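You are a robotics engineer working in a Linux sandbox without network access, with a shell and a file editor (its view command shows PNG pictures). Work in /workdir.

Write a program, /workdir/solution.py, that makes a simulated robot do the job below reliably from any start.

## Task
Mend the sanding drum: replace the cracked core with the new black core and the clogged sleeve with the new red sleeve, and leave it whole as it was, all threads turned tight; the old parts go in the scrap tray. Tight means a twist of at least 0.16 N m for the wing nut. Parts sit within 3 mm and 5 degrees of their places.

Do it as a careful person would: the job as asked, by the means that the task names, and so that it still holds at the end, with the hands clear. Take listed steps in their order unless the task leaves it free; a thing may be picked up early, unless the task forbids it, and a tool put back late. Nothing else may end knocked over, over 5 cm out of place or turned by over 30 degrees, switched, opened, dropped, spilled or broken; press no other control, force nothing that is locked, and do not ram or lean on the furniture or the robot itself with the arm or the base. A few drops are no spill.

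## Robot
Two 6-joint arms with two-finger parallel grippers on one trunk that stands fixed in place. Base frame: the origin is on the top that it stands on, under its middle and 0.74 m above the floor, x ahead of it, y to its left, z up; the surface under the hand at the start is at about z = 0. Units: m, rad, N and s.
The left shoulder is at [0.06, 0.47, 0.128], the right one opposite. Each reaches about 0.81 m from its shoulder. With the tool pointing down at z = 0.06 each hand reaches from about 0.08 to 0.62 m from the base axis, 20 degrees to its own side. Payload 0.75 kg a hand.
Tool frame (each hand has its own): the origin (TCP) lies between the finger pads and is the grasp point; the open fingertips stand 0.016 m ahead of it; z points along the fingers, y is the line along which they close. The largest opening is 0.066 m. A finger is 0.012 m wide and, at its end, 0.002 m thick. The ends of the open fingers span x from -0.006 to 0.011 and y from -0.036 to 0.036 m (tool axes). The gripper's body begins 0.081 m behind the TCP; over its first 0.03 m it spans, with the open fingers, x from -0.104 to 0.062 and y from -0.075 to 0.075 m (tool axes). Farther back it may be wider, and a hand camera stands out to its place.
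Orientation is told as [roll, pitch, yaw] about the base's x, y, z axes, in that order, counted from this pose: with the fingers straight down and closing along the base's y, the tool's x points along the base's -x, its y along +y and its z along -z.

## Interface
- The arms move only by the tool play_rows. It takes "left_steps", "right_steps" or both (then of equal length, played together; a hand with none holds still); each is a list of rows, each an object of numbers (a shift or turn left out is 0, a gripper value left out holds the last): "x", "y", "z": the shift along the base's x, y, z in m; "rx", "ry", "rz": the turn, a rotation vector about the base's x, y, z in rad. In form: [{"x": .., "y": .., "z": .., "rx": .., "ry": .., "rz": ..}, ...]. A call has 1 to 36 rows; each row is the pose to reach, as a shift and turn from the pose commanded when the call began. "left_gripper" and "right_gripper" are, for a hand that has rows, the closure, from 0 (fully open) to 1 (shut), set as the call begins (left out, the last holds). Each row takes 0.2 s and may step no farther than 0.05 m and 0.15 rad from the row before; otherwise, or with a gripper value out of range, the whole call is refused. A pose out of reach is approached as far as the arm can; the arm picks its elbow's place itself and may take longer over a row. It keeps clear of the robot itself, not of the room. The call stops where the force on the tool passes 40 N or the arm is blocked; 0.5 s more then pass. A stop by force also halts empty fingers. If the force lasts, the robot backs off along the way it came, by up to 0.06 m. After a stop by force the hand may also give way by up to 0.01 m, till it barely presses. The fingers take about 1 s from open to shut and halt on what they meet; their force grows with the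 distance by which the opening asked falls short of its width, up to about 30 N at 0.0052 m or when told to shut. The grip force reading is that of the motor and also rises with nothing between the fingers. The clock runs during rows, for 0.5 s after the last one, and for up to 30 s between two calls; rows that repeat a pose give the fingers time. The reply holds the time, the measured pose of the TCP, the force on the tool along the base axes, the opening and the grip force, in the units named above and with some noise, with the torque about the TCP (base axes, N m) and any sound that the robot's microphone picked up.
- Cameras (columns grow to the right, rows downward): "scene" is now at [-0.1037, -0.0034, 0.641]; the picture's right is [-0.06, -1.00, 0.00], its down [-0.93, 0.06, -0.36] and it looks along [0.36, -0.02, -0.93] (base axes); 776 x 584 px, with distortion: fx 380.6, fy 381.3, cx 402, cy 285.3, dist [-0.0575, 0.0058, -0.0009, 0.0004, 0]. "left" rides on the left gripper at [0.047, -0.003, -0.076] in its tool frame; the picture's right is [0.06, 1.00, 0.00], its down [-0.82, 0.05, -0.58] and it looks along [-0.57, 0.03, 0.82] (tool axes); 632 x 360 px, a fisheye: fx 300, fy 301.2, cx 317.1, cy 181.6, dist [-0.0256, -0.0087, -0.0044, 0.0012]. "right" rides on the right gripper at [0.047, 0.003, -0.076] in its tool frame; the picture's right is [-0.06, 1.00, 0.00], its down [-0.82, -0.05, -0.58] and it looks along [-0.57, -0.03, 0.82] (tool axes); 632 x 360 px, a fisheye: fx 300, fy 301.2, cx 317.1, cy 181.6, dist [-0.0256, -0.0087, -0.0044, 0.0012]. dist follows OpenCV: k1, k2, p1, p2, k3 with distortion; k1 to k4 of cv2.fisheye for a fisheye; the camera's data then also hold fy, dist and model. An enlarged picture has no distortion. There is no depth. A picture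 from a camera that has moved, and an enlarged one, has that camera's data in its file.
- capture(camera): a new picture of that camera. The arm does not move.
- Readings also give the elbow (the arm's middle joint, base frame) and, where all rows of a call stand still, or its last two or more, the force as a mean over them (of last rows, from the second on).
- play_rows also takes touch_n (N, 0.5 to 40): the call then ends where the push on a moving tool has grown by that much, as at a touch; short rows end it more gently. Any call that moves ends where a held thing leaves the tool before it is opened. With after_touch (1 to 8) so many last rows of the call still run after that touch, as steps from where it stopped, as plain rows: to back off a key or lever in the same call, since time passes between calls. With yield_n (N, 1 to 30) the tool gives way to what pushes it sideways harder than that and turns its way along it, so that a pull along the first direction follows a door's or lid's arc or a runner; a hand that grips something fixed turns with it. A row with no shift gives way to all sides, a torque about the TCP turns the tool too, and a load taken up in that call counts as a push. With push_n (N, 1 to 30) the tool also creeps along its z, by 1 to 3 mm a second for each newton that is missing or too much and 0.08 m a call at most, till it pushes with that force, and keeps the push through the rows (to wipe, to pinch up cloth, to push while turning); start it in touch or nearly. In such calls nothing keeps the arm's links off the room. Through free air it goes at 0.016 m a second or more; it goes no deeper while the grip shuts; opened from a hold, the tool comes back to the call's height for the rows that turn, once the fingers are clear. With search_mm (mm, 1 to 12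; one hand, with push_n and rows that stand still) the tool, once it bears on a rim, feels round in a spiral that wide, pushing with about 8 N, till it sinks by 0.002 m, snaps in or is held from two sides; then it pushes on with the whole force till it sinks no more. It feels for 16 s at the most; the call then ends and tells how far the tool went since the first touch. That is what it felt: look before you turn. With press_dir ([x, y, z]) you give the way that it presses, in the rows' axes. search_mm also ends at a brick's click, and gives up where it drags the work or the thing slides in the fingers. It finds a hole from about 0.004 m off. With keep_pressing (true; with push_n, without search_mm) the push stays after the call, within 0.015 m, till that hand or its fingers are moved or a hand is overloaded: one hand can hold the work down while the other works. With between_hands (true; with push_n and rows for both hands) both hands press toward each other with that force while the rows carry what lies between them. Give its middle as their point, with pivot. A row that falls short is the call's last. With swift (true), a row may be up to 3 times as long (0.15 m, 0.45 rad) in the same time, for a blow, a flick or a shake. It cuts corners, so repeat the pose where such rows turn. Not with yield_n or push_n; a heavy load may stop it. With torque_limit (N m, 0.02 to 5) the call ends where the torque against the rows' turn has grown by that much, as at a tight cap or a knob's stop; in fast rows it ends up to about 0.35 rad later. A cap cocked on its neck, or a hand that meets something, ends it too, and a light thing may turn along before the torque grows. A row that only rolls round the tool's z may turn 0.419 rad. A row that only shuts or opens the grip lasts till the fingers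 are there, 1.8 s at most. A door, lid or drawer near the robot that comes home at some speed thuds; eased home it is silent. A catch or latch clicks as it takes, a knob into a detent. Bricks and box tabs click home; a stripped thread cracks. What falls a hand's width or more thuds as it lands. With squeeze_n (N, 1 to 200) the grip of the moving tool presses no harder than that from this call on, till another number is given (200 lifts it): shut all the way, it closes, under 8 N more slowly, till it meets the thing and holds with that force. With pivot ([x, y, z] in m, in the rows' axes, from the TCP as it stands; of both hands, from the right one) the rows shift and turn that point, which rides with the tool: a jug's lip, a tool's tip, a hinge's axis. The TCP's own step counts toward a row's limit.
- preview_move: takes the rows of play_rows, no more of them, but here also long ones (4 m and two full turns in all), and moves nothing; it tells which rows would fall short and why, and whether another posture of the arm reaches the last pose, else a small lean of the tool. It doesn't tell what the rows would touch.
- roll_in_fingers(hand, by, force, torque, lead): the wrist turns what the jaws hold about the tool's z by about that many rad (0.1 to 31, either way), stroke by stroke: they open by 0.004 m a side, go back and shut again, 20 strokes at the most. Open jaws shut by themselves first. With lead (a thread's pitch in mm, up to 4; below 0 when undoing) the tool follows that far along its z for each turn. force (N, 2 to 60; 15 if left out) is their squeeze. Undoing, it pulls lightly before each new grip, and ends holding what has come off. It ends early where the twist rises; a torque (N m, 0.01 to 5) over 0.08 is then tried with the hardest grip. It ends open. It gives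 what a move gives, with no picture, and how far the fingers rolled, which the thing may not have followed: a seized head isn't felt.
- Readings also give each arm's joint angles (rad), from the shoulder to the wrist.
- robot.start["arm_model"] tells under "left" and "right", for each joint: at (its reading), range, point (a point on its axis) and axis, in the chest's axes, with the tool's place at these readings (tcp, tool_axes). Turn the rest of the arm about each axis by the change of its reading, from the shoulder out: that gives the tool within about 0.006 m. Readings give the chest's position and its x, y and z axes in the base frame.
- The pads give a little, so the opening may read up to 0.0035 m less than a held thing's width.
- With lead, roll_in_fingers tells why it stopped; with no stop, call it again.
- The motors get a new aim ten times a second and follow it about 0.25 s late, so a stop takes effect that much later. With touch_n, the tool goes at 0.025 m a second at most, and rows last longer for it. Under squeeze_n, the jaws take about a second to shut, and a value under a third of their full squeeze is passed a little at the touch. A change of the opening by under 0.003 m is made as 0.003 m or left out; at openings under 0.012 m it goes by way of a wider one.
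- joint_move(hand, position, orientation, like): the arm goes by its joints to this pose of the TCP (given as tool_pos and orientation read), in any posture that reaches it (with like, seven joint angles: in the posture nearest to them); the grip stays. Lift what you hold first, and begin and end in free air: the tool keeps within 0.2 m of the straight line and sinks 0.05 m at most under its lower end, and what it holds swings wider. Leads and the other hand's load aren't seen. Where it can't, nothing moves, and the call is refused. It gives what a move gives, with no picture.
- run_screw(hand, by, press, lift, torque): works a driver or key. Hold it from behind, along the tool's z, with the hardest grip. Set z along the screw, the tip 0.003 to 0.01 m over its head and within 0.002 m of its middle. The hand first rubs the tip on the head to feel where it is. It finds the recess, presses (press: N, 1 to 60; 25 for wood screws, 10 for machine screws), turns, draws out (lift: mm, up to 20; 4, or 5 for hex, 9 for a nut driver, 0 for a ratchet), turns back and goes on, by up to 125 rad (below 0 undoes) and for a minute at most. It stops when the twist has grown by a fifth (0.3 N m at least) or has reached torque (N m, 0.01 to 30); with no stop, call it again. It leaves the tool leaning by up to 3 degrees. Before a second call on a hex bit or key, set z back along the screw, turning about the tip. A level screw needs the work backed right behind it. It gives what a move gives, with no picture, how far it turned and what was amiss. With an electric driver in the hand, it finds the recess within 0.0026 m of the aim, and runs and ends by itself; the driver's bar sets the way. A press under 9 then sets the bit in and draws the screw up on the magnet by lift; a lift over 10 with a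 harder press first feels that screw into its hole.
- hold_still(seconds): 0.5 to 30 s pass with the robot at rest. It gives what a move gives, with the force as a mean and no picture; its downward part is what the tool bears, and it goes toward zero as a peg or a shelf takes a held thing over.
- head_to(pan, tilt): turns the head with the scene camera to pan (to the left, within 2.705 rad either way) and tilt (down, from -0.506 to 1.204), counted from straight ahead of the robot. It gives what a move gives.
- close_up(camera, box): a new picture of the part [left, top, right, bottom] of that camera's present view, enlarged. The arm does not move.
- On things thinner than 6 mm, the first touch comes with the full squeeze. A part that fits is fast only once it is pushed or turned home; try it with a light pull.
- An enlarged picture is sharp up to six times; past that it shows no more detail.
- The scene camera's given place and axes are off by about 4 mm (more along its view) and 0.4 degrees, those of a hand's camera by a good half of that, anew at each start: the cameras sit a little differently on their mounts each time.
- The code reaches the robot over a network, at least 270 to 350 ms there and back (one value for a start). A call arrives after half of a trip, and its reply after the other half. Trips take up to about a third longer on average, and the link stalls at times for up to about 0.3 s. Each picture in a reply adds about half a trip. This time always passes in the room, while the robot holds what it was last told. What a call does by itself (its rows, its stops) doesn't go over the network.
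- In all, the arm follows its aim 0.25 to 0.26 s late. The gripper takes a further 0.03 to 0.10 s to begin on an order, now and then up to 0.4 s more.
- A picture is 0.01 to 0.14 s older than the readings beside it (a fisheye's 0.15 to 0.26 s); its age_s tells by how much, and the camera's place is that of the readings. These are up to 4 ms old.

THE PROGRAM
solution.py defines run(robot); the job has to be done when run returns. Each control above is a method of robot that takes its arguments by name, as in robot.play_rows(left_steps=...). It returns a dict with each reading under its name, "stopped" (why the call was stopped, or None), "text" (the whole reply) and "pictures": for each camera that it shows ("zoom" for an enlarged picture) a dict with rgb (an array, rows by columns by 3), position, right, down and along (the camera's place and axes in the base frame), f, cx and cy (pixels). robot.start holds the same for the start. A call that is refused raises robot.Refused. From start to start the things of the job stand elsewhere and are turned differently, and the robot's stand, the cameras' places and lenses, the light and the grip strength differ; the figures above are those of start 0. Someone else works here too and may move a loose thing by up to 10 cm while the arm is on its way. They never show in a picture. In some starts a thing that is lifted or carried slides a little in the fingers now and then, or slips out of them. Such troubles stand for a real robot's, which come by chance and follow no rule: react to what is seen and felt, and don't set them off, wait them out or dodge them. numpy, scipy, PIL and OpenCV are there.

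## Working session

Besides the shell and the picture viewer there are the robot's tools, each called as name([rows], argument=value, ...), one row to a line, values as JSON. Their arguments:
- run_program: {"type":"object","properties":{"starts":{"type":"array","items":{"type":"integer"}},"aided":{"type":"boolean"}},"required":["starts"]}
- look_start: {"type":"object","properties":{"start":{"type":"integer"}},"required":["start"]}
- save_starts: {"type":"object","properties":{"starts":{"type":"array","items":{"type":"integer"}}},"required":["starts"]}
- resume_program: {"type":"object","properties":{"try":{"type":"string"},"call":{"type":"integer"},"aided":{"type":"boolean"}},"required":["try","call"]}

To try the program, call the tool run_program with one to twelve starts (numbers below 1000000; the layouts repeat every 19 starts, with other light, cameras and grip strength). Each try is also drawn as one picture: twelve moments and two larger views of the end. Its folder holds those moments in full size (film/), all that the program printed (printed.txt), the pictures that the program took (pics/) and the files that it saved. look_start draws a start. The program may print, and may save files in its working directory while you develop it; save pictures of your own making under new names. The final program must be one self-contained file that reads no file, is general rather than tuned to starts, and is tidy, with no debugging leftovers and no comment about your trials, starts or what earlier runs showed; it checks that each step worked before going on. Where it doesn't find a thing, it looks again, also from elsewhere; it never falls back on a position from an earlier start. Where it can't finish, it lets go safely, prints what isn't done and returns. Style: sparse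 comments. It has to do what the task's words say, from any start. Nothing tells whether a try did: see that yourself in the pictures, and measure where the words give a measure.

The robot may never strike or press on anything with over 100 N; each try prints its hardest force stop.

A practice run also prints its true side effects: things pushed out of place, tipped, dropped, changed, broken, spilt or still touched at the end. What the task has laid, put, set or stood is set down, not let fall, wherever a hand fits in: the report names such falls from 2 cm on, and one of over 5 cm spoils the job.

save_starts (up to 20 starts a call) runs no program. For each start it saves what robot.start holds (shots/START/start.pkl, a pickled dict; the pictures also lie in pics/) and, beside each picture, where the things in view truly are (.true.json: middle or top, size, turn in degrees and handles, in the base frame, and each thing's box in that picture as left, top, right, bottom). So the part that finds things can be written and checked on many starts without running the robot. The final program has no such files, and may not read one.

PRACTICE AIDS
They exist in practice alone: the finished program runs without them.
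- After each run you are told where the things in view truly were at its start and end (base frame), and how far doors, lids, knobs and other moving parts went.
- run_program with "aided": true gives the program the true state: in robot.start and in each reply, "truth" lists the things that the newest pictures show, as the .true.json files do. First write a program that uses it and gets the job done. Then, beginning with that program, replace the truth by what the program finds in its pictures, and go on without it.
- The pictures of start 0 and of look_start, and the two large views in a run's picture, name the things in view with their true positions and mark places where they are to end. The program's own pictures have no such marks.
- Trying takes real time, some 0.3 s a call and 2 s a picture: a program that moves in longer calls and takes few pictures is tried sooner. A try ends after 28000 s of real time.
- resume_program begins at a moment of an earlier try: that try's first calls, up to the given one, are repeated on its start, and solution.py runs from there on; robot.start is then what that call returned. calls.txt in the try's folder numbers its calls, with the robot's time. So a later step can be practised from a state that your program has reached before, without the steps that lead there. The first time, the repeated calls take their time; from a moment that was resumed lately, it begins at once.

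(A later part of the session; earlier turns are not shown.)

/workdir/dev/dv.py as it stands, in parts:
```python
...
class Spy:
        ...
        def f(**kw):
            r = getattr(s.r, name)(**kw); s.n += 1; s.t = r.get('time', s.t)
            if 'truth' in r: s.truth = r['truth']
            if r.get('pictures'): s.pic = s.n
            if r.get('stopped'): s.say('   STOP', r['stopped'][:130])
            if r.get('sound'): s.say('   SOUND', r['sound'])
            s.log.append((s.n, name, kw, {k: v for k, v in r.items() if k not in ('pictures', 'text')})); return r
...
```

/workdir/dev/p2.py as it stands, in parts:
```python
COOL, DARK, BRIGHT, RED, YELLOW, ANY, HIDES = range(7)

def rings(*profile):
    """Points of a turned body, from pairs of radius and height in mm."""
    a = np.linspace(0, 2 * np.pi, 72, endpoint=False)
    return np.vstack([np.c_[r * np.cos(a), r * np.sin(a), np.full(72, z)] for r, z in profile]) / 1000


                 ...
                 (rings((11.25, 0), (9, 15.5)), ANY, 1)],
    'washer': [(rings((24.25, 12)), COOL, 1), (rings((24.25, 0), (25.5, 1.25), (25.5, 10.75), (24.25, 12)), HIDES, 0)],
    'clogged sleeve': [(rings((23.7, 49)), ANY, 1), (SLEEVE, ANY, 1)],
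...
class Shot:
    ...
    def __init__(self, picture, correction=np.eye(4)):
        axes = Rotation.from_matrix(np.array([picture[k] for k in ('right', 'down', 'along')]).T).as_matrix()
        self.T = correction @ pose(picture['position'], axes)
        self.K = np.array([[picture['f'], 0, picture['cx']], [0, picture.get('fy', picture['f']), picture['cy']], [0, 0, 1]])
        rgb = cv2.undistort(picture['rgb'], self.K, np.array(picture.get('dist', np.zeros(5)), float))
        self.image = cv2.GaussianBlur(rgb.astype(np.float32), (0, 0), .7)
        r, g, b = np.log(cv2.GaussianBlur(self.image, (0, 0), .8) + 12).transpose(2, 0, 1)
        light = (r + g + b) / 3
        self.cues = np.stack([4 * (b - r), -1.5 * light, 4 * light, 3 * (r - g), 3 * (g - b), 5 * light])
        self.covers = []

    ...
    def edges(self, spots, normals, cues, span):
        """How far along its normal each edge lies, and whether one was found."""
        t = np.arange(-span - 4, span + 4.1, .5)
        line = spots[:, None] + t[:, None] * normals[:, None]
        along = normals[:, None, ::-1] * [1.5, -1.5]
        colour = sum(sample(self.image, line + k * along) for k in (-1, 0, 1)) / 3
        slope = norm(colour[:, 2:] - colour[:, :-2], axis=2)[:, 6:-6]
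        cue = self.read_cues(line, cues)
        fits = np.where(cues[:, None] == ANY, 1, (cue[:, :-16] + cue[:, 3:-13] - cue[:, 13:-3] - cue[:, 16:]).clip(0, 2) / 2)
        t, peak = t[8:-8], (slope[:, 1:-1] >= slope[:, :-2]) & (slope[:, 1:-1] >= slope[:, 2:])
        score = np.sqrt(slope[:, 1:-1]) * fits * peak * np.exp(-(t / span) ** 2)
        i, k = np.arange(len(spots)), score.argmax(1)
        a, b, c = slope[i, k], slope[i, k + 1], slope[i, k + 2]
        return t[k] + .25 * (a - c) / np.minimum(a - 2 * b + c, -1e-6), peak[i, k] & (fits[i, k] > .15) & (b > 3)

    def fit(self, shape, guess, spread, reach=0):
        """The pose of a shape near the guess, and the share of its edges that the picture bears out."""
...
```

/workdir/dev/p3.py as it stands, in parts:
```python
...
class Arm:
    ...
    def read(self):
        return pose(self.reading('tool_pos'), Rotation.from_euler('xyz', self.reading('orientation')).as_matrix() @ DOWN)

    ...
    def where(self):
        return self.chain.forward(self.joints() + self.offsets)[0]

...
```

```bash
cd /workdir; cat dev/p3.py; cat dev/p4.py
```

```text
class Chain:
    """Kinematics of one arm."""

    def __init__(self, start, side):
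        model = start['arm_model'][side]
        chest = pose(start['chest position'], np.array(start['chest axes']).T)
        self.used = [i for i, a in enumerate(model['axis']) if norm(a) > .5]
        self.zero = np.array(model['at'])[self.used]
        self.limits = np.array(model['range'])[self.used]
        self.points = apply(chest, model['point'])[self.used]
        self.axes = unit(np.array(model['axis'])[self.used] @ chest[:3, :3].T)
        self.tip = chest @ pose(model['tcp'], Rotation.from_matrix(np.array(model['tool_axes']).T).as_matrix())

    def forward(self, q):
        T, axes, points = np.eye(4), [], []
        for E, a, p in zip(turn(self.axes * (q - self.zero)[:, None]), self.axes, self.points):
            axes.append(T[:3, :3] @ a)
            points.append(apply(T, p))
            T = T @ pose(p - E @ p, E)
        T = T @ self.tip
        return T, np.vstack([np.cross(axes, T[:3, 3] - points).T, np.array(axes).T])

    def solve(self, T, q):
        q = np.array(q, float)
        for _ in range(30):
            now, J = self.forward(q)
            e = gap(now, T)
            if abs(e).max() < 1e-5:
                break
            d = np.linalg.solve(J.T @ J + 1e-5 * np.eye(6), J.T @ e)
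            q += d * min(1, .4 / abs(d).max())
        return q


class Arm:
    """One arm, steered in true coordinates through its sag, friction and joint offsets."""

    def __init__(self, robot, side):
        self.robot, self.side, self.reply = robot, side, robot.start
        self.chain = Chain(robot.start, side)
        self.command, self.adrift = self.read(), True
        self.offsets = np.zeros(6)
        self.bias = np.zeros((2, 6))

    def reading(self, name):
        return np.array(self.reply[f'{self.side}_{name}'])

    def read(self):
        return pose(self.reading('tool_pos'), Rotation.from_euler('xyz', self.reading('orientation')).as_matrix() @ DOWN)

    def joints(self):
        return self.chain.solve(self.read(), self.reading('joint angles')[self.chain.used])

    def where(self):
        return self.chain.forward(self.joints() + self.offsets)[0]

    def trail(self, q, sense):
        """How far each joint's command has to lead it when it turns in this sense."""
        lever = self.chain.forward(q)[1][2]
        forth = np.array([.0025, -.002, -.0015, .003, .003 + .07 * lever[4], .003]) + self.bias[0]
        back = np.array([-.0025, .07 * lever[1], -.013, -.003, -.003 + .07 * lever[4], -.003]) + self.bias[1]
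        return (forth + back) / 2 + sense * (forth - back) / 2

    def play(self, poses, grip=None, **options):
        """Sends the poses as rows; returns why the robot stopped, if it did."""
        if grip is not None:
            options[f'{self.side}_gripper'] = float(grip)
        for i in range(0, len(poses), 36):
            part = poses[i:i + 36]
            rows = [dict(zip(('x', 'y', 'z', 'rx', 'ry', 'rz'), map(float, gap(self.command, T)))) for T in part]
            self.reply = self.robot.play_rows(**{f'{self.side}_steps': rows}, **options)
            stop = self.reply['stopped']
            if stop:
                self.command, self.adrift = self.command_after(stop, [self.command] + part), True
                return stop
            self.command = part[-1]
        return None

    def command_after(self, stop, poses):
        row = re.search(r'row (\d+)', stop)
        if not row or 'line' not in stop:
            return self.read()
        last, way = poses[min(int(row[1]), len(poses) - 1)], unit(gap(poses[1], poses[-1])[:3])
        return pose(way * (way @ gap(last, self.read())[:3])) @ last

    def move(self, *goals, step=.03, learn=True, **options):
        here, q = self.where(), self.joints() + self.offsets
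        poses, sense = [self.command], np.zeros(6)
        for goal in goals:
            for T in between(here, goal, step, .12):
                q, before = self.chain.solve(T, q), q
                sense = np.sign(q - before) * (abs(q - before) > .001)
                aim = self.chain.forward(q - self.offsets + self.trail(q, sense))[0]
                poses += between(poses[-1], aim, .049, .148)
            here = goal
        stop = self.play(poses[1:] + poses[-1:], **options)
        if learn and not stop:
            miss = np.clip(q - self.offsets - self.joints(), -.015, .015) * (sense != 0)
            self.bias += miss * (.375 + .125 * np.outer([1, -1], sense))
        return stop

    def settle(self, goal, within=.001, tries=5):
        for _ in range(tries):
            self.move(goal)
            miss = gap(self.where(), goal)
            if norm(miss[:2]) < within and abs(miss[2]) < 1.5 * within:
                break

    def jump(self, T):
        """Goes by the joints, which also fixes the commanded pose anew."""
        angles = Rotation.from_matrix(T[:3, :3] @ DOWN).as_euler('xyz')
        self.reply = self.robot.joint_move(hand=self.side, position=T[:3, 3].tolist(), orientation=angles.tolist(),
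                                           like=self.reading('joint angles').tolist())
        self.command, self.adrift = T, False
        self.bias *= 0

    def grip(self, closure, **options):
        self.play([self.command], grip=closure, **options)
        return float(self.reading('grip_width'))

    def roll(self, angle, shift=(0, 0, 0), pace=.41, **options):
        """Turns the hand about its own axis, anticlockwise from above for a positive angle."""
        way = np.r_[shift, -angle * self.command[:3, 2]]
        n = int(np.ceil(abs(angle) / pace))
        return self.play([moved(self.command, way * i / n) for i in range(n + 1)], **options)

HAND_VIEW = [187, 0, 447, 260]
EYE, SIGHT = np.array([.047, 0, -.076]), np.array([-.34, 0, .94])
PAD = np.array([.002, 0, .009])
TRAVEL = .205
TILTS = (0, .2, .35, .5, .62, .75)
NUT_FREE = .145
# Opening on the part, height of the pads' middle over its foot, squeeze.
GRIPS = {'wing nut': (.0467, .0175, 20), 'washer': (.0504, .0105, 15), 'clogged sleeve': (.0508, .024, 8),
         'red sleeve': (.0498, .023, 10), 'cracked core': (.045, .024, 15), 'black core': (.0435, .023, 15)}
# Boxes round the open hand in its own axes: lowest and highest corner.
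HULL = np.array([[[-4 - .15 * d, -35 - .42 * d, 16 - d], [10 + .2 * d, 35 + .42 * d, 26 - d]] for d in range(10, 101, 10)]
                + [[[28, -25, -90], [65, 25, -62]], [[-104, -75, -300], [62, 75, -81]]]) / 1000
# The robot's own parts on the bench: the leaning post of its head, and the foot of an arm.
POST = np.vstack([rings((42, z)) - [z / 6000, 0, 0] for z in range(50, 400, 25)])[::4]
FOOT = rings((110, 20), (75, 80), (60, 160))[::2]


def viewing(point, yaw, tilt, distance):
    return tool(point, yaw, tilt) @ pose(-EYE - distance * SIGHT)


def gripping(name, T, yaw, tilt):
    return tool(T[:3, 3] + [0, 0, GRIPS[name][1]], yaw, tilt) @ pose(-PAD)


def aloft(T):
    return lifted(T, max(0, TRAVEL - T[2, 3]))


def cloud(shape, T):
    points = np.vstack([np.linspace(p, np.roll(p, 1, 0), 20).reshape(-1, 3) for p, _, _ in shape])
    return np.unique((apply(T, points) / .005).round(), axis=0) * .005


def clearance(T, points):
    out = abs(apply(inv(T), points)[:, None] - HULL.mean(1)) - np.diff(HULL, axis=1)[:, 0] / 2
    return (norm(out.clip(0), axis=2) + out.max(2).clip(max=0)).min()


class Hand(Arm):
    """An arm with its camera, and what it holds."""

    def __init__(self, robot, side):
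        super().__init__(robot, side)
        self.mount, self.views = np.eye(4), []
        self.stand = self.load = self.held = None
        self.resting = False

    def azimuth(self, point):
        return np.arctan2(*(point - self.chain.points[0])[1::-1])

    def twist(self, T):
        return wrap(heading(T) - self.azimuth(T[:3, 3]))

    def reaches(self, T):
        chain = self.chain
        waist = chain.zero[0] + chain.axes[0, 2] * wrap(self.azimuth(T[:3, 3]) - self.azimuth(chain.tip[:3, 3]))
        q = chain.solve(T, [waist, 0, 1.4, 0, 1.5, 0])
        inside = (q > chain.limits[:, 0] + .15).all() and (q < chain.limits[:, 1] - .15).all()
        return inside and q[2] > .62 and norm(gap(chain.forward(q)[0], T)) < .001

    def go(self, *goals, **options):
        self.resting = False
        stop = self.move(*goals, **options)
        if self.load and not self.holds():
            self.load = None
            raise Mishap('the part has left the fingers')
        if stop:
            raise Mishap(f'the {self.side} arm was stopped')

    def holds(self):
        return abs(self.reading('grip_width') - GRIPS[self.load][0]) < .005

    def rise(self):
        if self.where()[2, 3] < TRAVEL - .01:
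            self.go(aloft(self.where()), step=.015)
        if self.adrift:
            self.jump(lifted(self.read(), .012))

    def travel(self, goal):
        if norm(gap(self.where(), goal)[:2]) < .04 and abs(self.twist(goal) - self.twist(self.where())) < .5:
            return self.go(goal, step=.015)
        self.rise()
        ends = self.where(), aloft(goal)
        middle = (ends[0][:3, 3] + ends[1][:3, 3]) / 2
        twist, tilt = np.mean([(self.twist(T), lean(T)) for T in ends], 0)
        self.go(tool(middle, self.azimuth(middle) + twist, tilt), ends[1], goal)

    def rest(self):
        if not self.resting:
            self.travel(tool([.3, self.chain.points[0, 1], .32], 0))
            self.resting = True

    def shot(self):
        picture = self.robot.close_up(camera=self.side, box=HAND_VIEW)['pictures']['zoom']
        return Shot(picture, self.where() @ self.mount @ inv(self.read()))

    def look(self):
        shot = self.shot()
        shot.cover(fingers(self.reading('grip_width')), self.where())
        return shot

    def sight_fingers(self):
        """Finds where the camera truly sits on the hand."""
        T, share = self.shot().fit(fingers(self.reading('grip_width')), self.where(), [.003] * 3 + [.004] * 3, 40)
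        if share > .6:
            self.mount = inv(T) @ self.where() @ self.mount
        return share > .6

    def learn(self, stand, anchor):
        """Fits the joints' offsets to all views of the stand."""
        self.views.append((self.joints(), inv(self.where()) @ stand @ pose([0, 0, .1])))

        def errors(x):
            misses = [gap(upright(*x[6:8], .1, x[8]), self.chain.forward(q + x[:6])[0] @ seen) for q, seen in self.views]
            return np.r_[np.ravel(misses / np.repeat([.001, .005], 3)), x[:6] / [.02, .02, .02, .04, .04, .06],
                         (x[6:8] - anchor[:2, 3]) / .006]

        start = np.r_[self.offsets, stand[:2, 3], heading(stand)]
        self.offsets = least_squares(errors, start, x_scale=.01, loss='soft_l1', f_scale=2).x[:6]
        self.keep_stand(self.where() @ self.views[-1][1] @ pose([0, 0, -.1]))

    def keep_stand(self, T):
        self.stand = upright(*(apply(T, [0, 0, .14]) - [0, 0, .14]), heading(T))

    def release(self):
        self.load = None
        self.grip(0, squeeze_n=200)
```

```bash
cd /workdir; cat dev/p5.py
```

```text
class Job:
    def __init__(self, robot):
        self.robot = robot
        self.hands = [Hand(robot, 'left'), Hand(robot, 'right')]
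        self.stack = ['cracked core', 'clogged sleeve', 'washer', 'wing nut']
        self.nut = upright(0, 0, SEATS['wing nut'])
        self.places = {}
        self.clutter = np.zeros((0, 3))
        self.scene_error = np.eye(4)

    def shape(self, name):
        return stand_shape(self.stack) if name == 'stand' else SHAPES[name]

    def scene(self):
        return Shot(self.robot.capture(camera='scene')['pictures']['scene'], self.scene_error)

    def clear_view(self, but=None):
        for hand in self.hands:
            if hand is not but:
                hand.rest()

    def survey(self):
        self.clear_view()
        self.robot.head_to(pan=0., tilt=1.1)
        shot = self.scene()
        for name in ('stand', 'tray', 'red sleeve', 'black core'):
            T = shot.find(name, self.shape(name))
            if T is None:
                raise Trouble(f'the {name} was not found')
            self.places[name] = T
            shot.cover(self.shape(name), T)
        *tints, seen = shot.chart(0.)
        strange = cv2.morphologyEx((seen & ~is_bench(*tints) & (tints[0] > -.9)).astype(np.uint8), cv2.MORPH_OPEN, np.ones((5, 5)))
        strange = cv2.morphologyEx(strange, cv2.MORPH_CLOSE, np.ones((9, 9)))
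        heights = np.minimum(1.6 * CELL * strange.cumsum(0) + .02, .3)
        rim = (strange > cv2.erode(strange, np.ones((3, 3)))) | (strange > 0) & (np.indices(strange.shape) % 6 == 0).all(0)
        feet = [FOOT + [*hand.chain.points[0, :2], 0] for hand in self.hands]
        self.clutter = np.vstack([np.c_[GRID[rim], heights[rim]], POST, *feet])

    def obstacles(self, near, *skip):
        points = np.vstack([self.clutter] + [cloud(self.shape(n), T) for n, T in self.places.items() if n not in skip])
        return np.vstack([points[norm(points[:, :2] - near[:2], axis=1) < .3], [0, 0, -1]])

    def best_yaw(self, hand, spot, tilt, poses, skip, along=None):
        """The roomiest heading in which the hand reaches all poses; along leaves it only two."""
        azimuth, points = hand.azimuth(spot), self.obstacles(spot, *skip)
        twists = np.arange(-2.25, 2.3, .25) if along is None else wrap(along - azimuth + np.array([0, np.pi]))
        options = []
        for twist in twists[abs(twists) < 2.7]:
            room = min(clearance(T, points) for T in poses(azimuth + twist))
            if room > .003:
                options.append(((.002 + .01 * tilt) * abs(twist) - min(room, .02), azimuth + twist))
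        return next((yaw for _, yaw in sorted(options) if all(map(hand.reaches, poses(yaw)))), None)

    def stand_view(self, hand, yaw, tilt, distance=.22):
        stand = self.places['stand'] if hand.stand is None else hand.stand
        return viewing(stand[:3, 3] + [0, 0, .07], yaw, tilt, distance)

    def yaw_at_stand(self, hand, name, tilt, along=None):
        def poses(yaw):
            grip = gripping(name, lifted(self.places['stand'], SEATS[name]), yaw, tilt)
            above = aloft(grip) if name in self.stack else self.aside(aloft(grip), tilt)
            return [grip, above, self.stand_view(hand, yaw, tilt)]
        return self.best_yaw(hand, self.places['stand'][:3, 3], tilt, poses, ['stand', name], along)

    def yaw_at(self, hand, name, T, tilt, along=None):
        def poses(yaw):
            grip = gripping(name, T, yaw, tilt)
            return [grip, aloft(grip), self.part_view(name, T, yaw, tilt, .18)]
        return self.best_yaw(hand, T[:3, 3], tilt, poses, [name], along)

    @staticmethod
    def aside(T, tilt):
        """The pose from which the camera sees the spindle past a held part."""
        return upright(*(.01 if tilt else .028) * np.array([np.cos(heading(T)), np.sin(heading(T))])) @ T

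    @staticmethod
    def part_view(name, T, yaw, tilt, distance):
        return viewing(T[:3, 3] + [0, 0, GRIPS[name][1]], yaw, tilt, distance)

    def see_stand(self, hand, yaw, tilt, distance=.22):
        """Looks at the stand; returns the pose of the topmost part on it, in the stand's axes, if it is there."""
        self.clear_view(but=hand)
        hand.travel(self.stand_view(hand, yaw, tilt, distance))
        shot, first = hand.look(), hand.stand is None
        guess, spread, reach = (self.places['stand'], (.02, .06), 150) if first else (hand.stand, (.005, .02), 50)
        stand, share = shot.fit(stand_shape(self.stack), guess, np.repeat(spread, 3), reach)
        if share < .45:
            raise Mishap('the stand was not recognised')
        if 'wing nut' in self.stack:
            self.nut = inv(stand) @ self.see_nut(shot, stand @ self.nut)
        hand.learn(stand, self.places['stand'])

    @staticmethod
    def see_nut(shot, T):
        shape, guesses = SHAPES['wing nut'], []
        for yaw in np.arange(0, np.pi, np.pi / 24):
            guess = T @ upright(0, 0, 0, yaw)
            points, normals, cues, _ = shot.outline(shape, guess)
            guesses.append((shot.best_shift(shot.project(points), normals, cues, 0)[1], yaw))
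        fits = [shot.fit(shape, T @ upright(0, 0, 0, yaw), [.0005, .0005, .005, .01, .01, .1]) for _, yaw in sorted(guesses)[-3:]]
        return max(fits, key=lambda f: f[1])[0]

    def calibrate(self):
        spot = self.places['stand'][:3, 3]
        for hand in self.hands:
            hand.release()
            if not hand.sight_fingers():
                raise Trouble('the fingertips were not recognised')
            for twist, distance in (0, .27), (-1.2, .22), (1.2, .22), (0, .22):
                views = [(hand.azimuth(spot) + twist * (.4 if tilt else 1), tilt, distance) for tilt in TILTS]
                view = next((v for v in views if hand.reaches(aloft(self.stand_view(hand, *v)))), None)
                if view:
                    self.see_stand(hand, *view)
        error = upright(*np.mean([hand.stand[:2, 3] for hand in self.hands], 0) - spot[:2])
        self.scene_error = error @ self.scene_error
        self.places = {name: error @ T for name, T in self.places.items()}
        self.clutter = apply(error, self.clutter)

    def nearest_first(self, spot):
        return sorted(self.hands, key=lambda hand: norm(spot - hand.chain.points[0]))

    def meet_nut(self, sense):
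        """Brings the open fingers round the wings, with room to turn half a turn in this sense."""
        spot = self.places['stand'][:3, 3]
        hand = self.nearest_first(spot)[0]
        yaw = self.yaw_at_stand(hand, 'wing nut', 0)
        if yaw is None:
            raise Trouble('the wing nut is out of reach')
        self.see_stand(hand, yaw, 0)
        nut = hand.stand @ self.nut
        start = hand.azimuth(spot) - sense * 1.2
        grip = gripping('wing nut', upright(*hand.stand[:2, 3], nut[2, 3]), start + wrap(heading(nut) - start, np.pi), 0)
        grip[:2, 3] = hand.stand[:2, 3]
        hand.travel(lifted(grip, .035))
        hand.go(grip, step=.01, touch_n=15)
        hand.settle(grip)
        return hand

    def stroke(self, hand, sense, **options):
        """Half a turn of the nut; returns whether it ran against resistance."""
        stop = hand.roll(sense * np.pi, [0, 0, sense * .00075], grip=1, squeeze_n=20, **options)
        if abs(hand.reading('grip_width') - GRIPS['wing nut'][0]) > .005:
            raise Mishap('the fingers lost the wings')
        if not stop:
            hand.roll(-sense * np.pi, grip=.08)
        return bool(stop)

    def loosen(self, strokes):
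        hand = self.meet_nut(1)
        for _ in range(strokes):
            if self.stroke(hand, 1):
                raise Mishap('the wing nut does not turn')
        hand.release()
        self.nut[2, 3] = NUT_FREE

    def tighten(self):
        hand = self.meet_nut(-1)
        if not any(self.stroke(hand, -1, pace=.25, torque_limit=.15) for _ in range(20)):
            raise Mishap('the wing nut did not come to bear')
        for _ in range(20):
            hand.roll(-.05)
            if abs(hand.reading('torque')[2]) > .33:
                break
        else:
            raise Mishap('the wing nut is not tight')
        hand.release()
        self.nut[2, 3] = SEATS['wing nut']

    def parking_spots(self, name):
        stand = self.places['stand'][:3, 3]
        spots = GRID[::8, ::8].reshape(-1, 2)
        spots = spots[(norm(spots - stand[:2], axis=1) < .24) & (spots[:, 0] > .08)]
        room = cKDTree(self.obstacles(stand, name)[:, :2]).query(spots)[0]
        shoulder = self.nearest_first(stand)[0].chain.points[0, :2]
        merit = np.minimum(room, .085) - .1 * norm(spots - stand[:2], axis=1) - .4 * norm(spots - shoulder, axis=1).clip(.45)
        return [upright(*spots[i]) for i in np.argsort(-merit) if room[i] > .045 and not self.in_tray(spots[i], -.03)][:12]

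    def in_tray(self, spot, margin):
        return (abs(apply(inv(self.places['tray']), [*spot, 0])[:2]) < np.array([.08, .06]) - margin).all()

    def tray_spots(self, hand, name):
        spots = [self.places['tray'] @ pose([x, 0, .004]) for x in (-.036, .036)]
        spots.sort(key=lambda T: -norm(T[:3, 3] - hand.chain.points[0]))
        others = [T[:2, 3] for n, T in self.places.items() if n in GRIPS and n != name]
        return [T for T in spots if all(norm(T[:2, 3] - p) > .058 for p in others)]

    def plan_drop(self, hand, name, target, tilt):
        """Where the part is to go and how it is to be turned, if this hand can take it there."""
        if target == 'stand':
            options = [(self.places['stand'], self.yaw_at_stand(hand, name, tilt))]
        else:
            spots = self.tray_spots(hand, name) if target == 'tray' else self.parking_spots(name)
            options = ((T, self.yaw_at(hand, name, T, tilt)) for T in spots)
        return next((upright(*T[:3, 3], yaw) for T, yaw in options if yaw is not None), None)

    def plan(self, name, target):
        T = self.places['stand'] @ self.nut if name in self.stack else self.places[name]
        along = heading(T) if name == 'wing nut' else None
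        for tilt in TILTS:
            for hand in self.nearest_first(T[:3, 3]):
                yaw = self.yaw_at_stand(hand, name, tilt, along) if name in self.stack else self.yaw_at(hand, name, T, tilt, along)
                if yaw is not None and self.plan_drop(hand, name, target, tilt) is not None:
                    return hand, yaw, tilt
        raise Trouble(f'no hand can take the {name} to the {target}')

    def see_part(self, hand, name, yaw, tilt):
        """Looks at a loose part until two looks agree on where it is."""
        self.clear_view(but=hand)
        for distance in .18, .145, .145, .145:
            before = self.places[name]
            hand.travel(self.part_view(name, before, yaw, tilt, distance))
            T, share = hand.look().fit(SHAPES[name], before, [.015, .015, .004, .01, .01, .15], 100)
            if share < .5:
                raise Mishap(f'the {name} is not where it was')
            self.places[name] = upright(*T[:3, 3], heading(T))
            if distance < .15 and norm(gap(before, T)[:2]) < .004:
                return self.places[name]
        raise Mishap(f'the {name} does not keep still')

    def pick(self, hand, name, yaw, tilt):
        mounted = name in self.stack
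        if mounted:
            self.see_stand(hand, yaw, tilt)
            T = hand.stand @ (self.nut if name == 'wing nut' else pose([0, 0, SEATS[name]]))
        else:
            T = self.see_part(hand, name, yaw, tilt)
        if name == 'wing nut':
            yaw += wrap(heading(T) - yaw, np.pi)
        grip = gripping(name, T, yaw, tilt)
        hand.travel(lifted(grip, .045))
        hand.go(grip, step=.01, touch_n=15)
        hand.settle(grip)
        hand.grip(1, squeeze_n=GRIPS[name][2])
        hand.load, hand.held = name, inv(hand.where()) @ upright(*T[:3, 3], yaw)
        if not hand.holds():
            raise Mishap(f'the fingers missed the {name}')
        hand.go(aloft(grip), step=.008)
        if mounted:
            self.stack.remove(name)
        else:
            del self.places[name]

    def set_down(self, hand, target, tilt):
        name = hand.load
        for _ in range(4):
            place = self.plan_drop(hand, name, target, tilt)
            if place is None:
                raise Mishap(f'there is no room for the {name}')
            goal = place @ inv(hand.held)
            hand.travel(lifted(goal, .06))
            if target != 'tray':
                break
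            before, tray = self.places['tray'], self.scene().find('tray', SHAPES['tray'])
            if tray is None:
                raise Mishap('the tray is not where it was')
            self.places['tray'] = tray
            if norm(gap(before, tray)[:2]) < .006:
                break
        hand.go(lifted(goal, .014), step=.01, touch_n=15)
        hand.move(lifted(goal, -.008), step=.003, touch_n=5, learn=False)
        if gap(goal, hand.where())[2] > .012:
            raise Mishap(f'the {name} did not come down')
        self.places[name] = place
        hand.release()
        hand.rise()

    def see_held(self, hand, shot):
        shape = SHAPES[hand.load]
        T, share = shot.fit(shape, hand.where() @ hand.held, [.004, .002, .006, .01, .15, .05], 60)
        if share < .4:
            raise Mishap(f'the {hand.load} was not recognised in the fingers')
        hand.held = inv(hand.where()) @ T
        shot.cover(shape, T)

    def thread_on(self, hand, tilt):
        name = hand.load
        yaw = heading(self.plan_drop(hand, name, 'stand', tilt))
        entry = SEATS['washer'] if name == 'red sleeve' else TIP
        seat = NUT_FREE if name == 'wing nut' else SEATS[name]

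        def at(height):
            return upright(*hand.stand[:2, 3], hand.stand[2, 3] + height, yaw) @ inv(hand.held)

        def height():
            return (hand.where() @ hand.held)[2, 3] - hand.stand[2, 3]

        for _ in range(4):
            hand.travel(self.aside(at(TIP + .02), tilt))
            shot = hand.look()
            self.see_held(hand, shot)
            stand, share = shot.fit(stand_shape(self.stack), hand.stand, np.repeat([.002, .003], 3))
            hand.keep_stand(stand)
            hand.go(at(TIP + .014), at(entry + .014), step=.008)
            hand.settle(at(entry + .006), .0007)
            hand.go(at(max(entry - .011, seat - .004)), step=.003, learn=False)
            if height() < entry - .005:
                if seat < entry - .01:
                    hand.go(at(seat - .003), step=.005, learn=False, touch_n=15)
                if height() < seat + .004:
                    hand.release()
                    self.stack.append(name)
                    self.nut = upright(0, 0, NUT_FREE, yaw - heading(hand.stand))
                    return hand.rise()
            hand.go(at(TIP + .02), step=.008)
        raise Mishap(f'the {name} does not go on')

    def carry(self, name, target):
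        hand, yaw, tilt = self.plan(name, target)
        self.pick(hand, name, yaw, tilt)
        if target == 'stand':
            self.thread_on(hand, tilt)
        else:
            self.set_down(hand, target, tilt)

    def mend(self):
        self.survey()
        self.calibrate()
        self.loosen(14)
        for name, target in (('wing nut', 'bench'), ('washer', 'bench'), ('clogged sleeve', 'tray'), ('cracked core', 'tray'),
                             ('black core', 'stand'), ('red sleeve', 'stand'), ('washer', 'stand'), ('wing nut', 'stand')):
            self.carry(name, target)
        self.tighten()
        self.clear_view()
```

```bash
cd /workdir; cat dev/dv.py; cat dev/mk.sh; cat dev/e12.py; cat dev/tv.py; cat dev/sf.py; cat dev/t8.py; cat dev/t7.py; cat dev/mont.py
```

```text
import pickle, time, os, traceback, sys
np.set_printoptions(precision=4, suppress=True, linewidth=220)
ALIAS = {'washer': 'clamp washer', 'stand': 'guide wheel', 'tray': 'scrap tray'}
class Spy:
    def __init__(s, robot, n=0): s.r = robot; s.start = robot.start; s.Refused = robot.Refused; s.n = n; s.log = []; s.truth = robot.start.get('truth'); s.fits = []; s.out = open('trace.txt', 'w'); s.t = 0; s.pic = None
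    def say(s, *a): print(s.n, '%.0fs' % s.t, *a, file=s.out, flush=True)
    def __getattr__(s, name):
        def f(**kw):
            r = getattr(s.r, name)(**kw); s.n += 1; s.t = r.get('time', s.t)
            if 'truth' in r: s.truth = r['truth']
            if r.get('pictures'): s.pic = s.n
            if r.get('stopped'): s.say('   STOP', r['stopped'][:130])
            if r.get('sound'): s.say('   SOUND', r['sound'])
            s.log.append((s.n, name, kw, {k: v for k, v in r.items() if k not in ('pictures', 'text')})); return r
        return f
    def thing(s, name):
        for o in s.truth or []:
            if o['name'] == ALIAS.get(name, name) and 'centre' in o: return o
    def tr(s, *names): return ' | '.join('%s %s y%s t%s' % (n, (np.array(o['centre']) * 1000).round().astype(int), o['yaw'], o['tilt']) for n in names for o in [s.thing(n)] if o)
def fmt(T): return '%s r%s' % ((T[:3, 3] * 1000).round(1), np.degrees(turn_vector(T[:3, :3])).round(1))
def instrument(b, job):
    fit = Shot.fit
    def spy_fit(shot, shape, guess, spread, reach=0):
        T, q = fit(shot, shape, guess, spread, reach); who = sys._getframe(1).f_code.co_name
        b.fits.append(dict(pic=b.pic, who=who, cam=shot.T, covers=list(shot.covers), shape=shape, guess=guess, spread=spread, reach=reach, T=T, q=q, truth=b.truth))
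        if who not in ('find', '<listcomp>', '<genexpr>'): b.say('    fit', who, 'q%.2f' % q, fmt(T), 'd', (gap(guess, T)[:3] * 1000).round(1))
        return T, q
    Shot.fit = spy_fit
    def wrap_method(cls, name, after=None):
        f = getattr(cls, name)
        def g(self, *a, **k):
            if cls is Job and name in ('carry', 'loosen', 'tighten', 'mend_step'):
                pickle.dump((b.n, [{k: v for k, v in o.__dict__.items() if k not in ('robot', 'reply', 'hands')} for o in [self] + self.hands]), open('cp%d.pkl' % b.n, 'wb'))
                b.say('STEP', name, *a)
            r = f(self, *a, **k)
            if after: b.say(' ', name, after(self, a, r))
            return r
        setattr(cls, name, g)
    state = lambda h: '%s %s F%s w%.4f %s' % (h.side[0], fmt(h.where() @ h.held) if h.load else (h.where()[:3, 3] * 1000).round(1), h.reading('force'), h.reading('grip_width'), b.tr(h.load) if h.load else '')
    for n in ('carry', 'loosen', 'tighten'): wrap_method(Job, n, lambda j, a, r: b.tr(a[0] if a and isinstance(a[0], str) else 'wing nut'))
    wrap_method(Job, 'plan', lambda j, a, r: '%s yaw %.2f tilt %.2f' % (r[0].side, r[1], r[2]))
    wrap_method(Job, 'pick', lambda j, a, r: state(a[0]))
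    wrap_method(Job, 'see_stand', lambda j, a, r: '%s %s off %s nut z%.1f yaw %.0f  %s' % (a[0].side[0], fmt(a[0].stand), (a[0].offsets * 1000).round(), j.nut[2, 3] * 1000, np.degrees(wrap(heading(a[0].stand @ j.nut) - np.pi / 2, np.pi)), b.tr('wing nut') if 'wing nut' in j.stack else ''))
    wrap_method(Job, 'see_part', lambda j, a, r: b.tr(a[1]))
    wrap_method(Job, 'see_held', lambda j, a, r: fmt(inv(gripping(a[0].load, np.eye(4), 0, 0) ) ) [:0] + state(a[0]))
    wrap_method(Hand, 'sight_fingers', lambda h, a, r: fmt(h.mount))
    wrap_method(Arm, 'settle', lambda h, a, r: 'miss %s ' % (gap(a[0], h.where())[:3] * 1000).round(1) + state(h))
    rel = Hand.release
    def release(h):
        if h.load: b.say('  release', state(h))
        rel(h)
    Hand.release = release
def dev(robot, todo, resume=None):
    n = 0
    if resume: n, states = pickle.load(open('/workdir/runs/' + resume + '.pkl', 'rb'))
    b = Spy(robot, n); job = Job(b); instrument(b, job)
    if resume:
        for o, d in zip([job] + job.hands, states): o.__dict__.update(d)
    try: todo(job, b)
    except Exception as e: b.say('FAIL', traceback.format_exc()[-900:]); print('FAIL', b.n, repr(e))
    pickle.dump(b.log, open('log.pkl', 'wb')); pickle.dump(b.fits, open('fits.pkl', 'wb'))
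cd /workdir/dev; cat p1.py p2.py p3.py p4.py p5.py dv.py $1 > ../solution.py; python3 -c "import ast;ast.parse(open('/workdir/solution.py').read())"
def run(robot):
    def todo(job, b):
        job.survey(); job.calibrate()
        pickle.dump([(h.views, h.mount, h.offsets, h.chain.__dict__) for h in job.hands], open('views.pkl', 'wb'))
    dev(robot, todo)
import json, pickle, glob, sys, time
exec(open('/workdir/dev/p1.py').read()); exec(open('/workdir/dev/p2.py').read()); exec(open('/workdir/dev/p3.py').read()); exec(open('/workdir/dev/p4.py').read()); exec(open('/workdir/dev/p5.py').read())
from mont import mont
from truth import things
np.set_printoptions(precision=4, suppress=True, linewidth=200)
def load(path):
    d = json.load(open(path.replace('.png', '.json'))); d['rgb'] = cv2.imread(path)[:, :, ::-1].copy(); return d
def draw(shot, items, k=1, box=None, thick=14):
    im = cv2.resize(shot.image[:, :, ::-1].clip(0, 255).astype(np.uint8), None, fx=k, fy=k, interpolation=cv2.INTER_CUBIC)
    for shape, T in items:
        P, N, cue, grp = shot.outline(shape, T)
        if not len(P): continue
        U = shot.project(P); t, ok = shot.edges(U, N, cue, 2)
        for u, a, o in zip(U, t, ok):
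            cv2.circle(im, tuple(np.round(((u + .5) * k - .5) * 16).astype(int)), thick, (0, 255, 0) if o and abs(a) < 1.5 else (0, 0, 255), -1, cv2.LINE_AA, 4)
    if box: im = im[box[1] * k:box[3] * k, box[0] * k:box[2] * k]
    return im
def readpose(r, side): return pose(r[side + '_tool_pos'], Rotation.from_euler('xyz', r[side + '_orientation']).as_matrix() @ DOWN)
def defish(pic, f=700):
    K = np.array([[pic['f'], 0, pic['cx']], [0, pic['fy'], pic['cy']], [0, 0, 1.]]); K2 = np.array([[f, 0, 450], [0, f, 350], [0, 0, 1.]])
    m = cv2.fisheye.initUndistortRectifyMap(K, np.array(pic['dist']), np.eye(3), K2, (900, 700), cv2.CV_32FC1)
    return dict(rgb=cv2.remap(pic['rgb'], *m, cv2.INTER_CUBIC), f=f, cx=450, cy=350, **{k: pic[k] for k in ('position', 'right', 'down', 'along')})
def fmt(T): return '%s r%s' % ((T[:3, 3] * 1000).round(1), np.degrees(turn_vector(T[:3, :3])).round(1))
"""show fits: sf.py cols width run:pic[,pic] ..."""
from tv import *
def fits(run): return pickle.load(open(glob.glob(f'/workdir/runs/{run}')[0]+'/fits.pkl','rb'))
import functools
@functools.lru_cache(None)
def picmap(run):
    L=pickle.load(open(f'/workdir/runs/{run}/log.pkl','rb')); ids=[x[0] for x in L if x[1] in ('capture','close_up')]
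    f=[p for p in sorted(glob.glob(f'/workdir/runs/{run}/pics/*.png'),key=lambda p:int(p.split('/')[-1].split('_')[0])) if '/000_' not in p]
    return dict(zip(ids[::-1],f[::-1]))
def picpath(run,pic): return picmap(run)[pic]
def reshot(run,f):
    sh=Shot(load(picpath(run,f['pic']))); sh.T=f['cam']; sh.covers=list(f['covers']); return sh
def picture(run,pic,F=None):
    F=[f for f in (F or fits(run)) if f['pic']==pic]; im=None
    best={}
    for f in F:
        k=(f['who'],len(f['shape']),len(f['shape'][0][0]))
        if k not in best or f['q']>best[k]['q']: best[k]=f
    if not F: im=cv2.imread(picpath(run,pic))
    for f in best.values():
        sh=reshot(run,f)
        if im is not None: 
            base=im; a=draw(sh,[(f['shape'],f['T'])],thick=22); b=draw(sh,[]); m=(a!=b).any(2); base[m]=a[m]
        else: im=draw(sh,[(f['shape'],f['T'])],thick=22)
    cv2.putText(im,'%s %d '%(run,pic)+' '.join('%.2f'%f['q'] for f in best.values()),(5,22),0,.7,(255,0,0),2)
    return im
if __name__=='__main__':
    ims=[]
    for a in sys.argv[3:]:
        run,pics=a.split(':'); F=fits(run)
        for p in (sorted({f['pic'] for f in F}) if pics=='all' else map(int,pics.split(','))): ims.append(picture(run,p,F))
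    mont(ims,int(sys.argv[1]),w=int(sys.argv[2]))
from sf import *
FULL=['cracked core','clogged sleeve','washer','wing nut']; ims=[]
for run in sorted(glob.glob('/workdir/runs/016*')):
    run=run.split('/')[-1]; line=run
    for f in fits(run):
        sh=reshot(run,f) if f['who'] in ('see_stand','sight_fingers') else None
        if f['who']=='see_stand':
            T,q=sh.fit(stand_shape(FULL),f['guess'],f['spread'],f['reach']); line+=' %d:%.2f>%.2f'%(f['pic'],f['q'],q)
            if q<.85: ims.append(draw(sh,[(stand_shape(FULL),T)],thick=22))
        if f['who']=='sight_fingers':
            T,q=sh.fit(f['shape'],f['guess'],[.003]*3+[.004]*3,40); line+=' F%d:%.2f>%.2f'%(f['pic'],f['q'],q)
            if q<.85: ims.append(draw(sh,[(f['shape'],T)],thick=22))
    print(line)
mont(ims[:12],4,w=470)
from tv import *
class Fake:
    def __init__(s,st): s.start=st
    def capture(s,camera): return s.start
    def head_to(s,**k): pass
print(lean(tool([0,0,0],1.,.3)), heading(upright(0,0,0,.7)), heading(tool([0,0,0],.7,.3)))
for s in range(19):
    st=pickle.load(open(f'/workdir/shots/{s}/start.pkl','rb')); j=Job(Fake(st)); t0=time.time()
    for h in j.hands: h.resting=True
    j.survey(); line=''
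    j.nut=upright(0,0,.136,heading(j.places['stand']))
    for name,target in (('wing nut', 'bench'), ('washer', 'bench'), ('clogged sleeve', 'tray'), ('cracked core', 'tray'),('black core', 'stand'), ('red sleeve', 'stand'), ('washer', 'stand'), ('wing nut', 'stand')):
        try: h,yaw,tilt=j.plan(name,target)
        except Trouble as e: line+=' | NO '+name; break
        P=j.plan_drop(h,name,target,tilt)
        line+=' | %s t%.2f %.1f %.1f'%(h.side[0],tilt,wrap(yaw-h.azimuth((j.places['stand'] if name in j.stack else j.places[name])[:3,3])),h.twist(P))+(' %s'%(P[:2,3]*100).round().astype(int) if target=='bench' else '')
        if target=='stand': j.stack.append(name); del j.places[name]
        else: j.stack.remove(name); j.places[name]=P
    print(s,(j.places['stand'][:2,3]*100).round().astype(int),line,'%.0fs'%(time.time()-t0))
import cv2, numpy as np, sys, glob
def mont(files, cols=2, out='/tmp/a.png', w=None, label=True):
    g=[]
    for f in files:
        i=cv2.imread(f) if isinstance(f,str) else f.copy()
        if w: i=cv2.resize(i,(w,int(i.shape[0]*w/i.shape[1])),interpolation=cv2.INTER_AREA)
        if label and isinstance(f,str): cv2.putText(i,f.split('/')[-1],(5,18),0,0.55,(0,255,0),2)
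        g.append(i)
    W=max(i.shape[1] for i in g)
    rows=[]
    for k in range(0,len(g),cols):
        r=g[k:k+cols]; H=max(i.shape[0] for i in r)
        row=np.zeros((H,W*cols,3),np.uint8)
        for j,i in enumerate(r): row[:i.shape[0],j*W:j*W+i.shape[1]]=i
        rows.append(row)
    cv2.imwrite(out,np.vstack(rows))
if __name__=='__main__':
    cols=int(sys.argv[1]); w=int(sys.argv[2])
    mont(sys.argv[3:],cols,w=w or None)
```

View /workdir/start0/pics/000_scene.png

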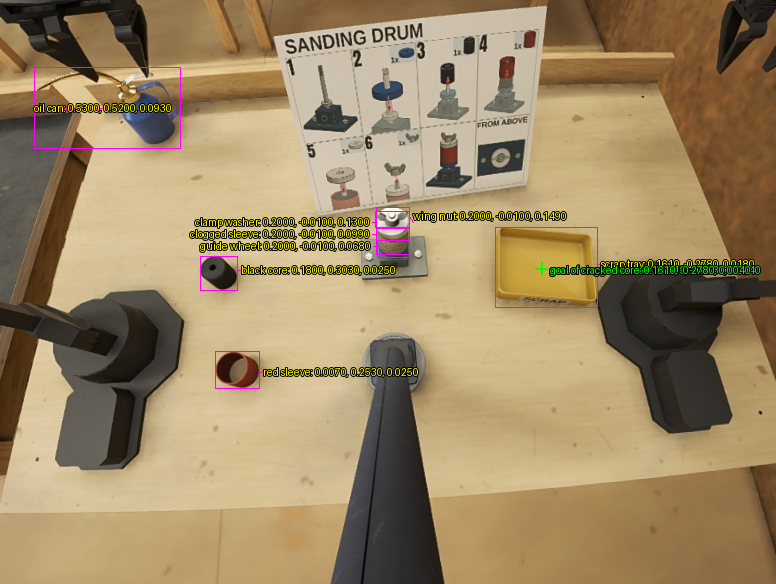

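```bash
cd /workdir; ls runs | tail -20; ls runs/016_start0 runs/016_start0/pics; cat runs/016_start0/trace.txt; cat dev/truth.py
```

```text
009_start0
010_start0
011_start0
011_start1
011_start18
012_start0
012_start10
012_start18
012_start20
012_start37
012_start7
013_start0
014_start0
015_start0
016_start0
016_start1
016_start10
016_start18
016_start20
016_start7
runs/016_start0:
calls.txt
film
film.png
fits.pkl
log.pkl
pics
printed.txt
solution.py
trace.txt

runs/016_start0/pics:
000_left.json
000_left.png
000_right.json
000_right.png
000_scene.json
000_scene.png
006_scene.json
006_scene.png
008_zoom.json
008_zoom.png
011_zoom.json
011_zoom.png
013_zoom.json
013_zoom.png
016_zoom.json
016_zoom.png
018_zoom.json
018_zoom.png
021_zoom.json
021_zoom.png
7 11s     fit sight_fingers q0.94 [302.8 470.  317.9] r[   0.  -179.9   -0.1] d [ 1.8  0.4 -1.6]
7 11s   sight_fingers [ 1.8 -0.4 -1.6] r[0. 0. 0.]
9 16s     fit see_stand q0.95 [196.1 -17.2   3.5] r[-1.4 -0.2 -1.9] d [ -2.8 -11.5   3.5]
9 16s     fit see_nut q0.74 [195.6 -13.9 138.2] r[-1.4 -0.1 15.1] d [-0.1 -0.  -1.2]
9 16s     fit see_nut q0.96 [195.6 -14.  138.2] r[-1.3 -0.2 -1.7] d [-0.  -0.1 -1.3]
9 16s     fit see_nut q0.95 [195.6 -14.  138.1] r[-1.3 -0.2 -1.8] d [ 0.  -0.1 -1.3]
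9 16s   see_stand l [198.   -6.5  -0. ] r[ 0.   0.  -1.2] off [-6.  2.  4. -4. 18.  5.] nut z134.7 yaw 89  wing nut [200 -10 149] y-90.0 t0
11 21s     fit see_stand q0.86 [200.   -7.   -0.9] r[ 0.1  0.2 -1.3] d [ 2.  -0.5 -0.9]
11 21s     fit see_nut q0.61 [200.6  -7.2 133.7] r[  0.3  -0.1 157.1] d [ 0.   0.  -0.1]
11 21s     fit see_nut q0.64 [200.6  -7.3 133.8] r[  0.3  -0.1 164.8] d [ 0. -0. -0.]
11 21s     fit see_nut q0.83 [200.6  -7.2 134. ] r[ 0.   0.2 -1.3] d [0.1 0.  0.2]
11 21s   see_stand l [199.7  -7.7  -0.5] r[ 0.   0.  -0.3] off [-3. -0.  7. -5. 16. 24.] nut z134.9 yaw 90  wing nut [200 -10 149] y-90.0 t0
13 27s     fit see_stand q1.00 [197.4  -8.   -0.2] r[ 0.2 -0.3 -0.3] d [-2.3 -0.4  0.3]
13 27s     fit see_nut q0.77 [196.8  -8.6 134.4] r[ -0.7  -0.3 178.5] d [ 0.  -0.  -0.3]
13 27s     fit see_nut q0.62 [196.8  -8.6 134.3] r[-0.2 -0.4 97.4] d [ 0.  -0.  -0.4]
13 27s     fit see_nut q0.82 [196.8  -8.6 134.6] r[ 0.2 -0.4 -0.2] d [-0.  -0.  -0.2]
13 27s   see_stand l [197.2  -8.2  -0.2] r[ 0.   0.  -0.4] off [-5. -2. 10. -3. 14. 20.] nut z134.8 yaw 90  wing nut [200 -10 149] y-90.0 t0
15 31s     fit see_stand q0.98 [198.3  -6.4  -0.2] r[-0.  -0.1 -0.4] d [ 1.2  1.8 -0. ]
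15 31s     fit see_nut q0.67 [198.2  -6.3 134.4] r[-0.2 -0.3 22.5] d [-0.1  0.  -0.1]
15 31s     fit see_nut q0.72 [198.2  -6.4 134.2] r[-0.1 -0.3  6.4] d [-0.1 -0.1 -0.3]
15 31s     fit see_nut q0.86 [198.2  -6.5 134.2] r[-0.1 -0.3 -0. ] d [-0.  -0.1 -0.4]
15 31s   see_stand l [198.2  -6.5  -0.1] r[ 0.   0.  -0.5] off [-5. -1.  8. -3. 16. 19.] nut z134.4 yaw 90  wing nut [200 -10 149] y-90.0 t0
17 33s     fit sight_fingers q0.56 [ 297.6 -470.7  326.6] r[  0.5 179.1   0.3] d [-0.7 -0.9  2.8]
17 33s   sight_fingers [0. 0. 0.] r[0. 0. 0.]
17 33s FAIL Traceback (most recent call last):
  File "solution.py", line 946, in dev
    try: todo(job, b)
         ~~~~^^^^^^^^
  File "solution.py", line 951, in todo
    job.survey(); job.calibrate()
                  ~~~~~~~~~~~~~^^
  File "solution.py", line 670, in calibrate
    raise Trouble('the fingertips were not recognised')
<run_path>.Trouble: the fingertips were not recognised

import json, glob
def things(s):
    out={}
    for f in sorted(glob.glob(f'/workdir/shots/{s}/pics/*.true.json')):
        j=json.load(open(f))
        for o in (j['things'] if isinstance(j,dict) else j):
            if 'centre' in o or 'middle' in o: out[o['name']]=o
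    return out
```

```bash
cd /workdir/dev; python3 - <<'E'
s=open('p2.py').read()
s=s.replace("COOL, DARK, BRIGHT, RED, YELLOW, ANY, HIDES = range(7)","COOL, DARK, RED, YELLOW, ANY, STEEL, HIDES = range(7)")
s=s.replace("[(rings((24.25, 12)), COOL, 1),","[(rings((24.25, 12)), STEEL, 1),")
s=s.replace("np.stack([4 * (b - r), -1.5 * light, 4 * light, 3 * (r - g), 3 * (g - b), 5 * light])","np.stack([4 * (b - r), -1.5 * light, 3 * (r - g), 3 * (g - b), 5 * light, 4 * (b - r)])")
s=s.replace("fits = np.where(cues[:, None] == ANY, 1,","fits = np.where(cues[:, None] >= ANY, 1,")
open('p2.py','w').write(s)
s=open('t8.py').read()
s=s.replace("T,q=sh.fit(f['shape'],f['guess'],[.003]*3+[.004]*3,40)","T,q=sh.fit(f['shape'],f['guess'],[.003]*3+[.004]*3,40)")
E
python3 t8.py
```

```text
016_start0 F7:0.94>0.99 9:0.95>0.82 11:0.86>0.84 13:1.00>1.00 15:0.98>0.80 F17:0.56>0.95
016_start1 F7:0.71>0.77 9:0.61>0.85 11:0.96>0.79 13:1.00>1.00 15:0.86>0.75 F17:0.99>0.99 21:0.93>0.90 23:0.95>0.68 26:0.98>0.98 29:0.90>0.92
016_start10 F7:0.99>0.99 9:0.77>0.73 11:1.00>0.80 13:1.00>1.00 15:0.94>0.77 F17:1.00>1.00 21:0.93>0.92 23:0.99>0.99 25:0.81>0.78 28:0.92>0.92
016_start18 F7:1.00>1.00 9:0.92>0.92 11:0.83>0.83 13:1.00>1.00 15:0.88>0.79 F17:1.00>1.00 21:0.89>0.89 23:0.97>0.68 26:0.96>0.91 29:0.85>0.92
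016_start20 F7:1.00>1.00 9:0.80>0.74 11:0.98>0.78 13:0.99>0.99 15:0.90>0.72 F17:0.89>0.93 21:0.50>0.91 23:0.16>0.14
016_start7 F7:1.00>1.00 9:0.44>0.73
```

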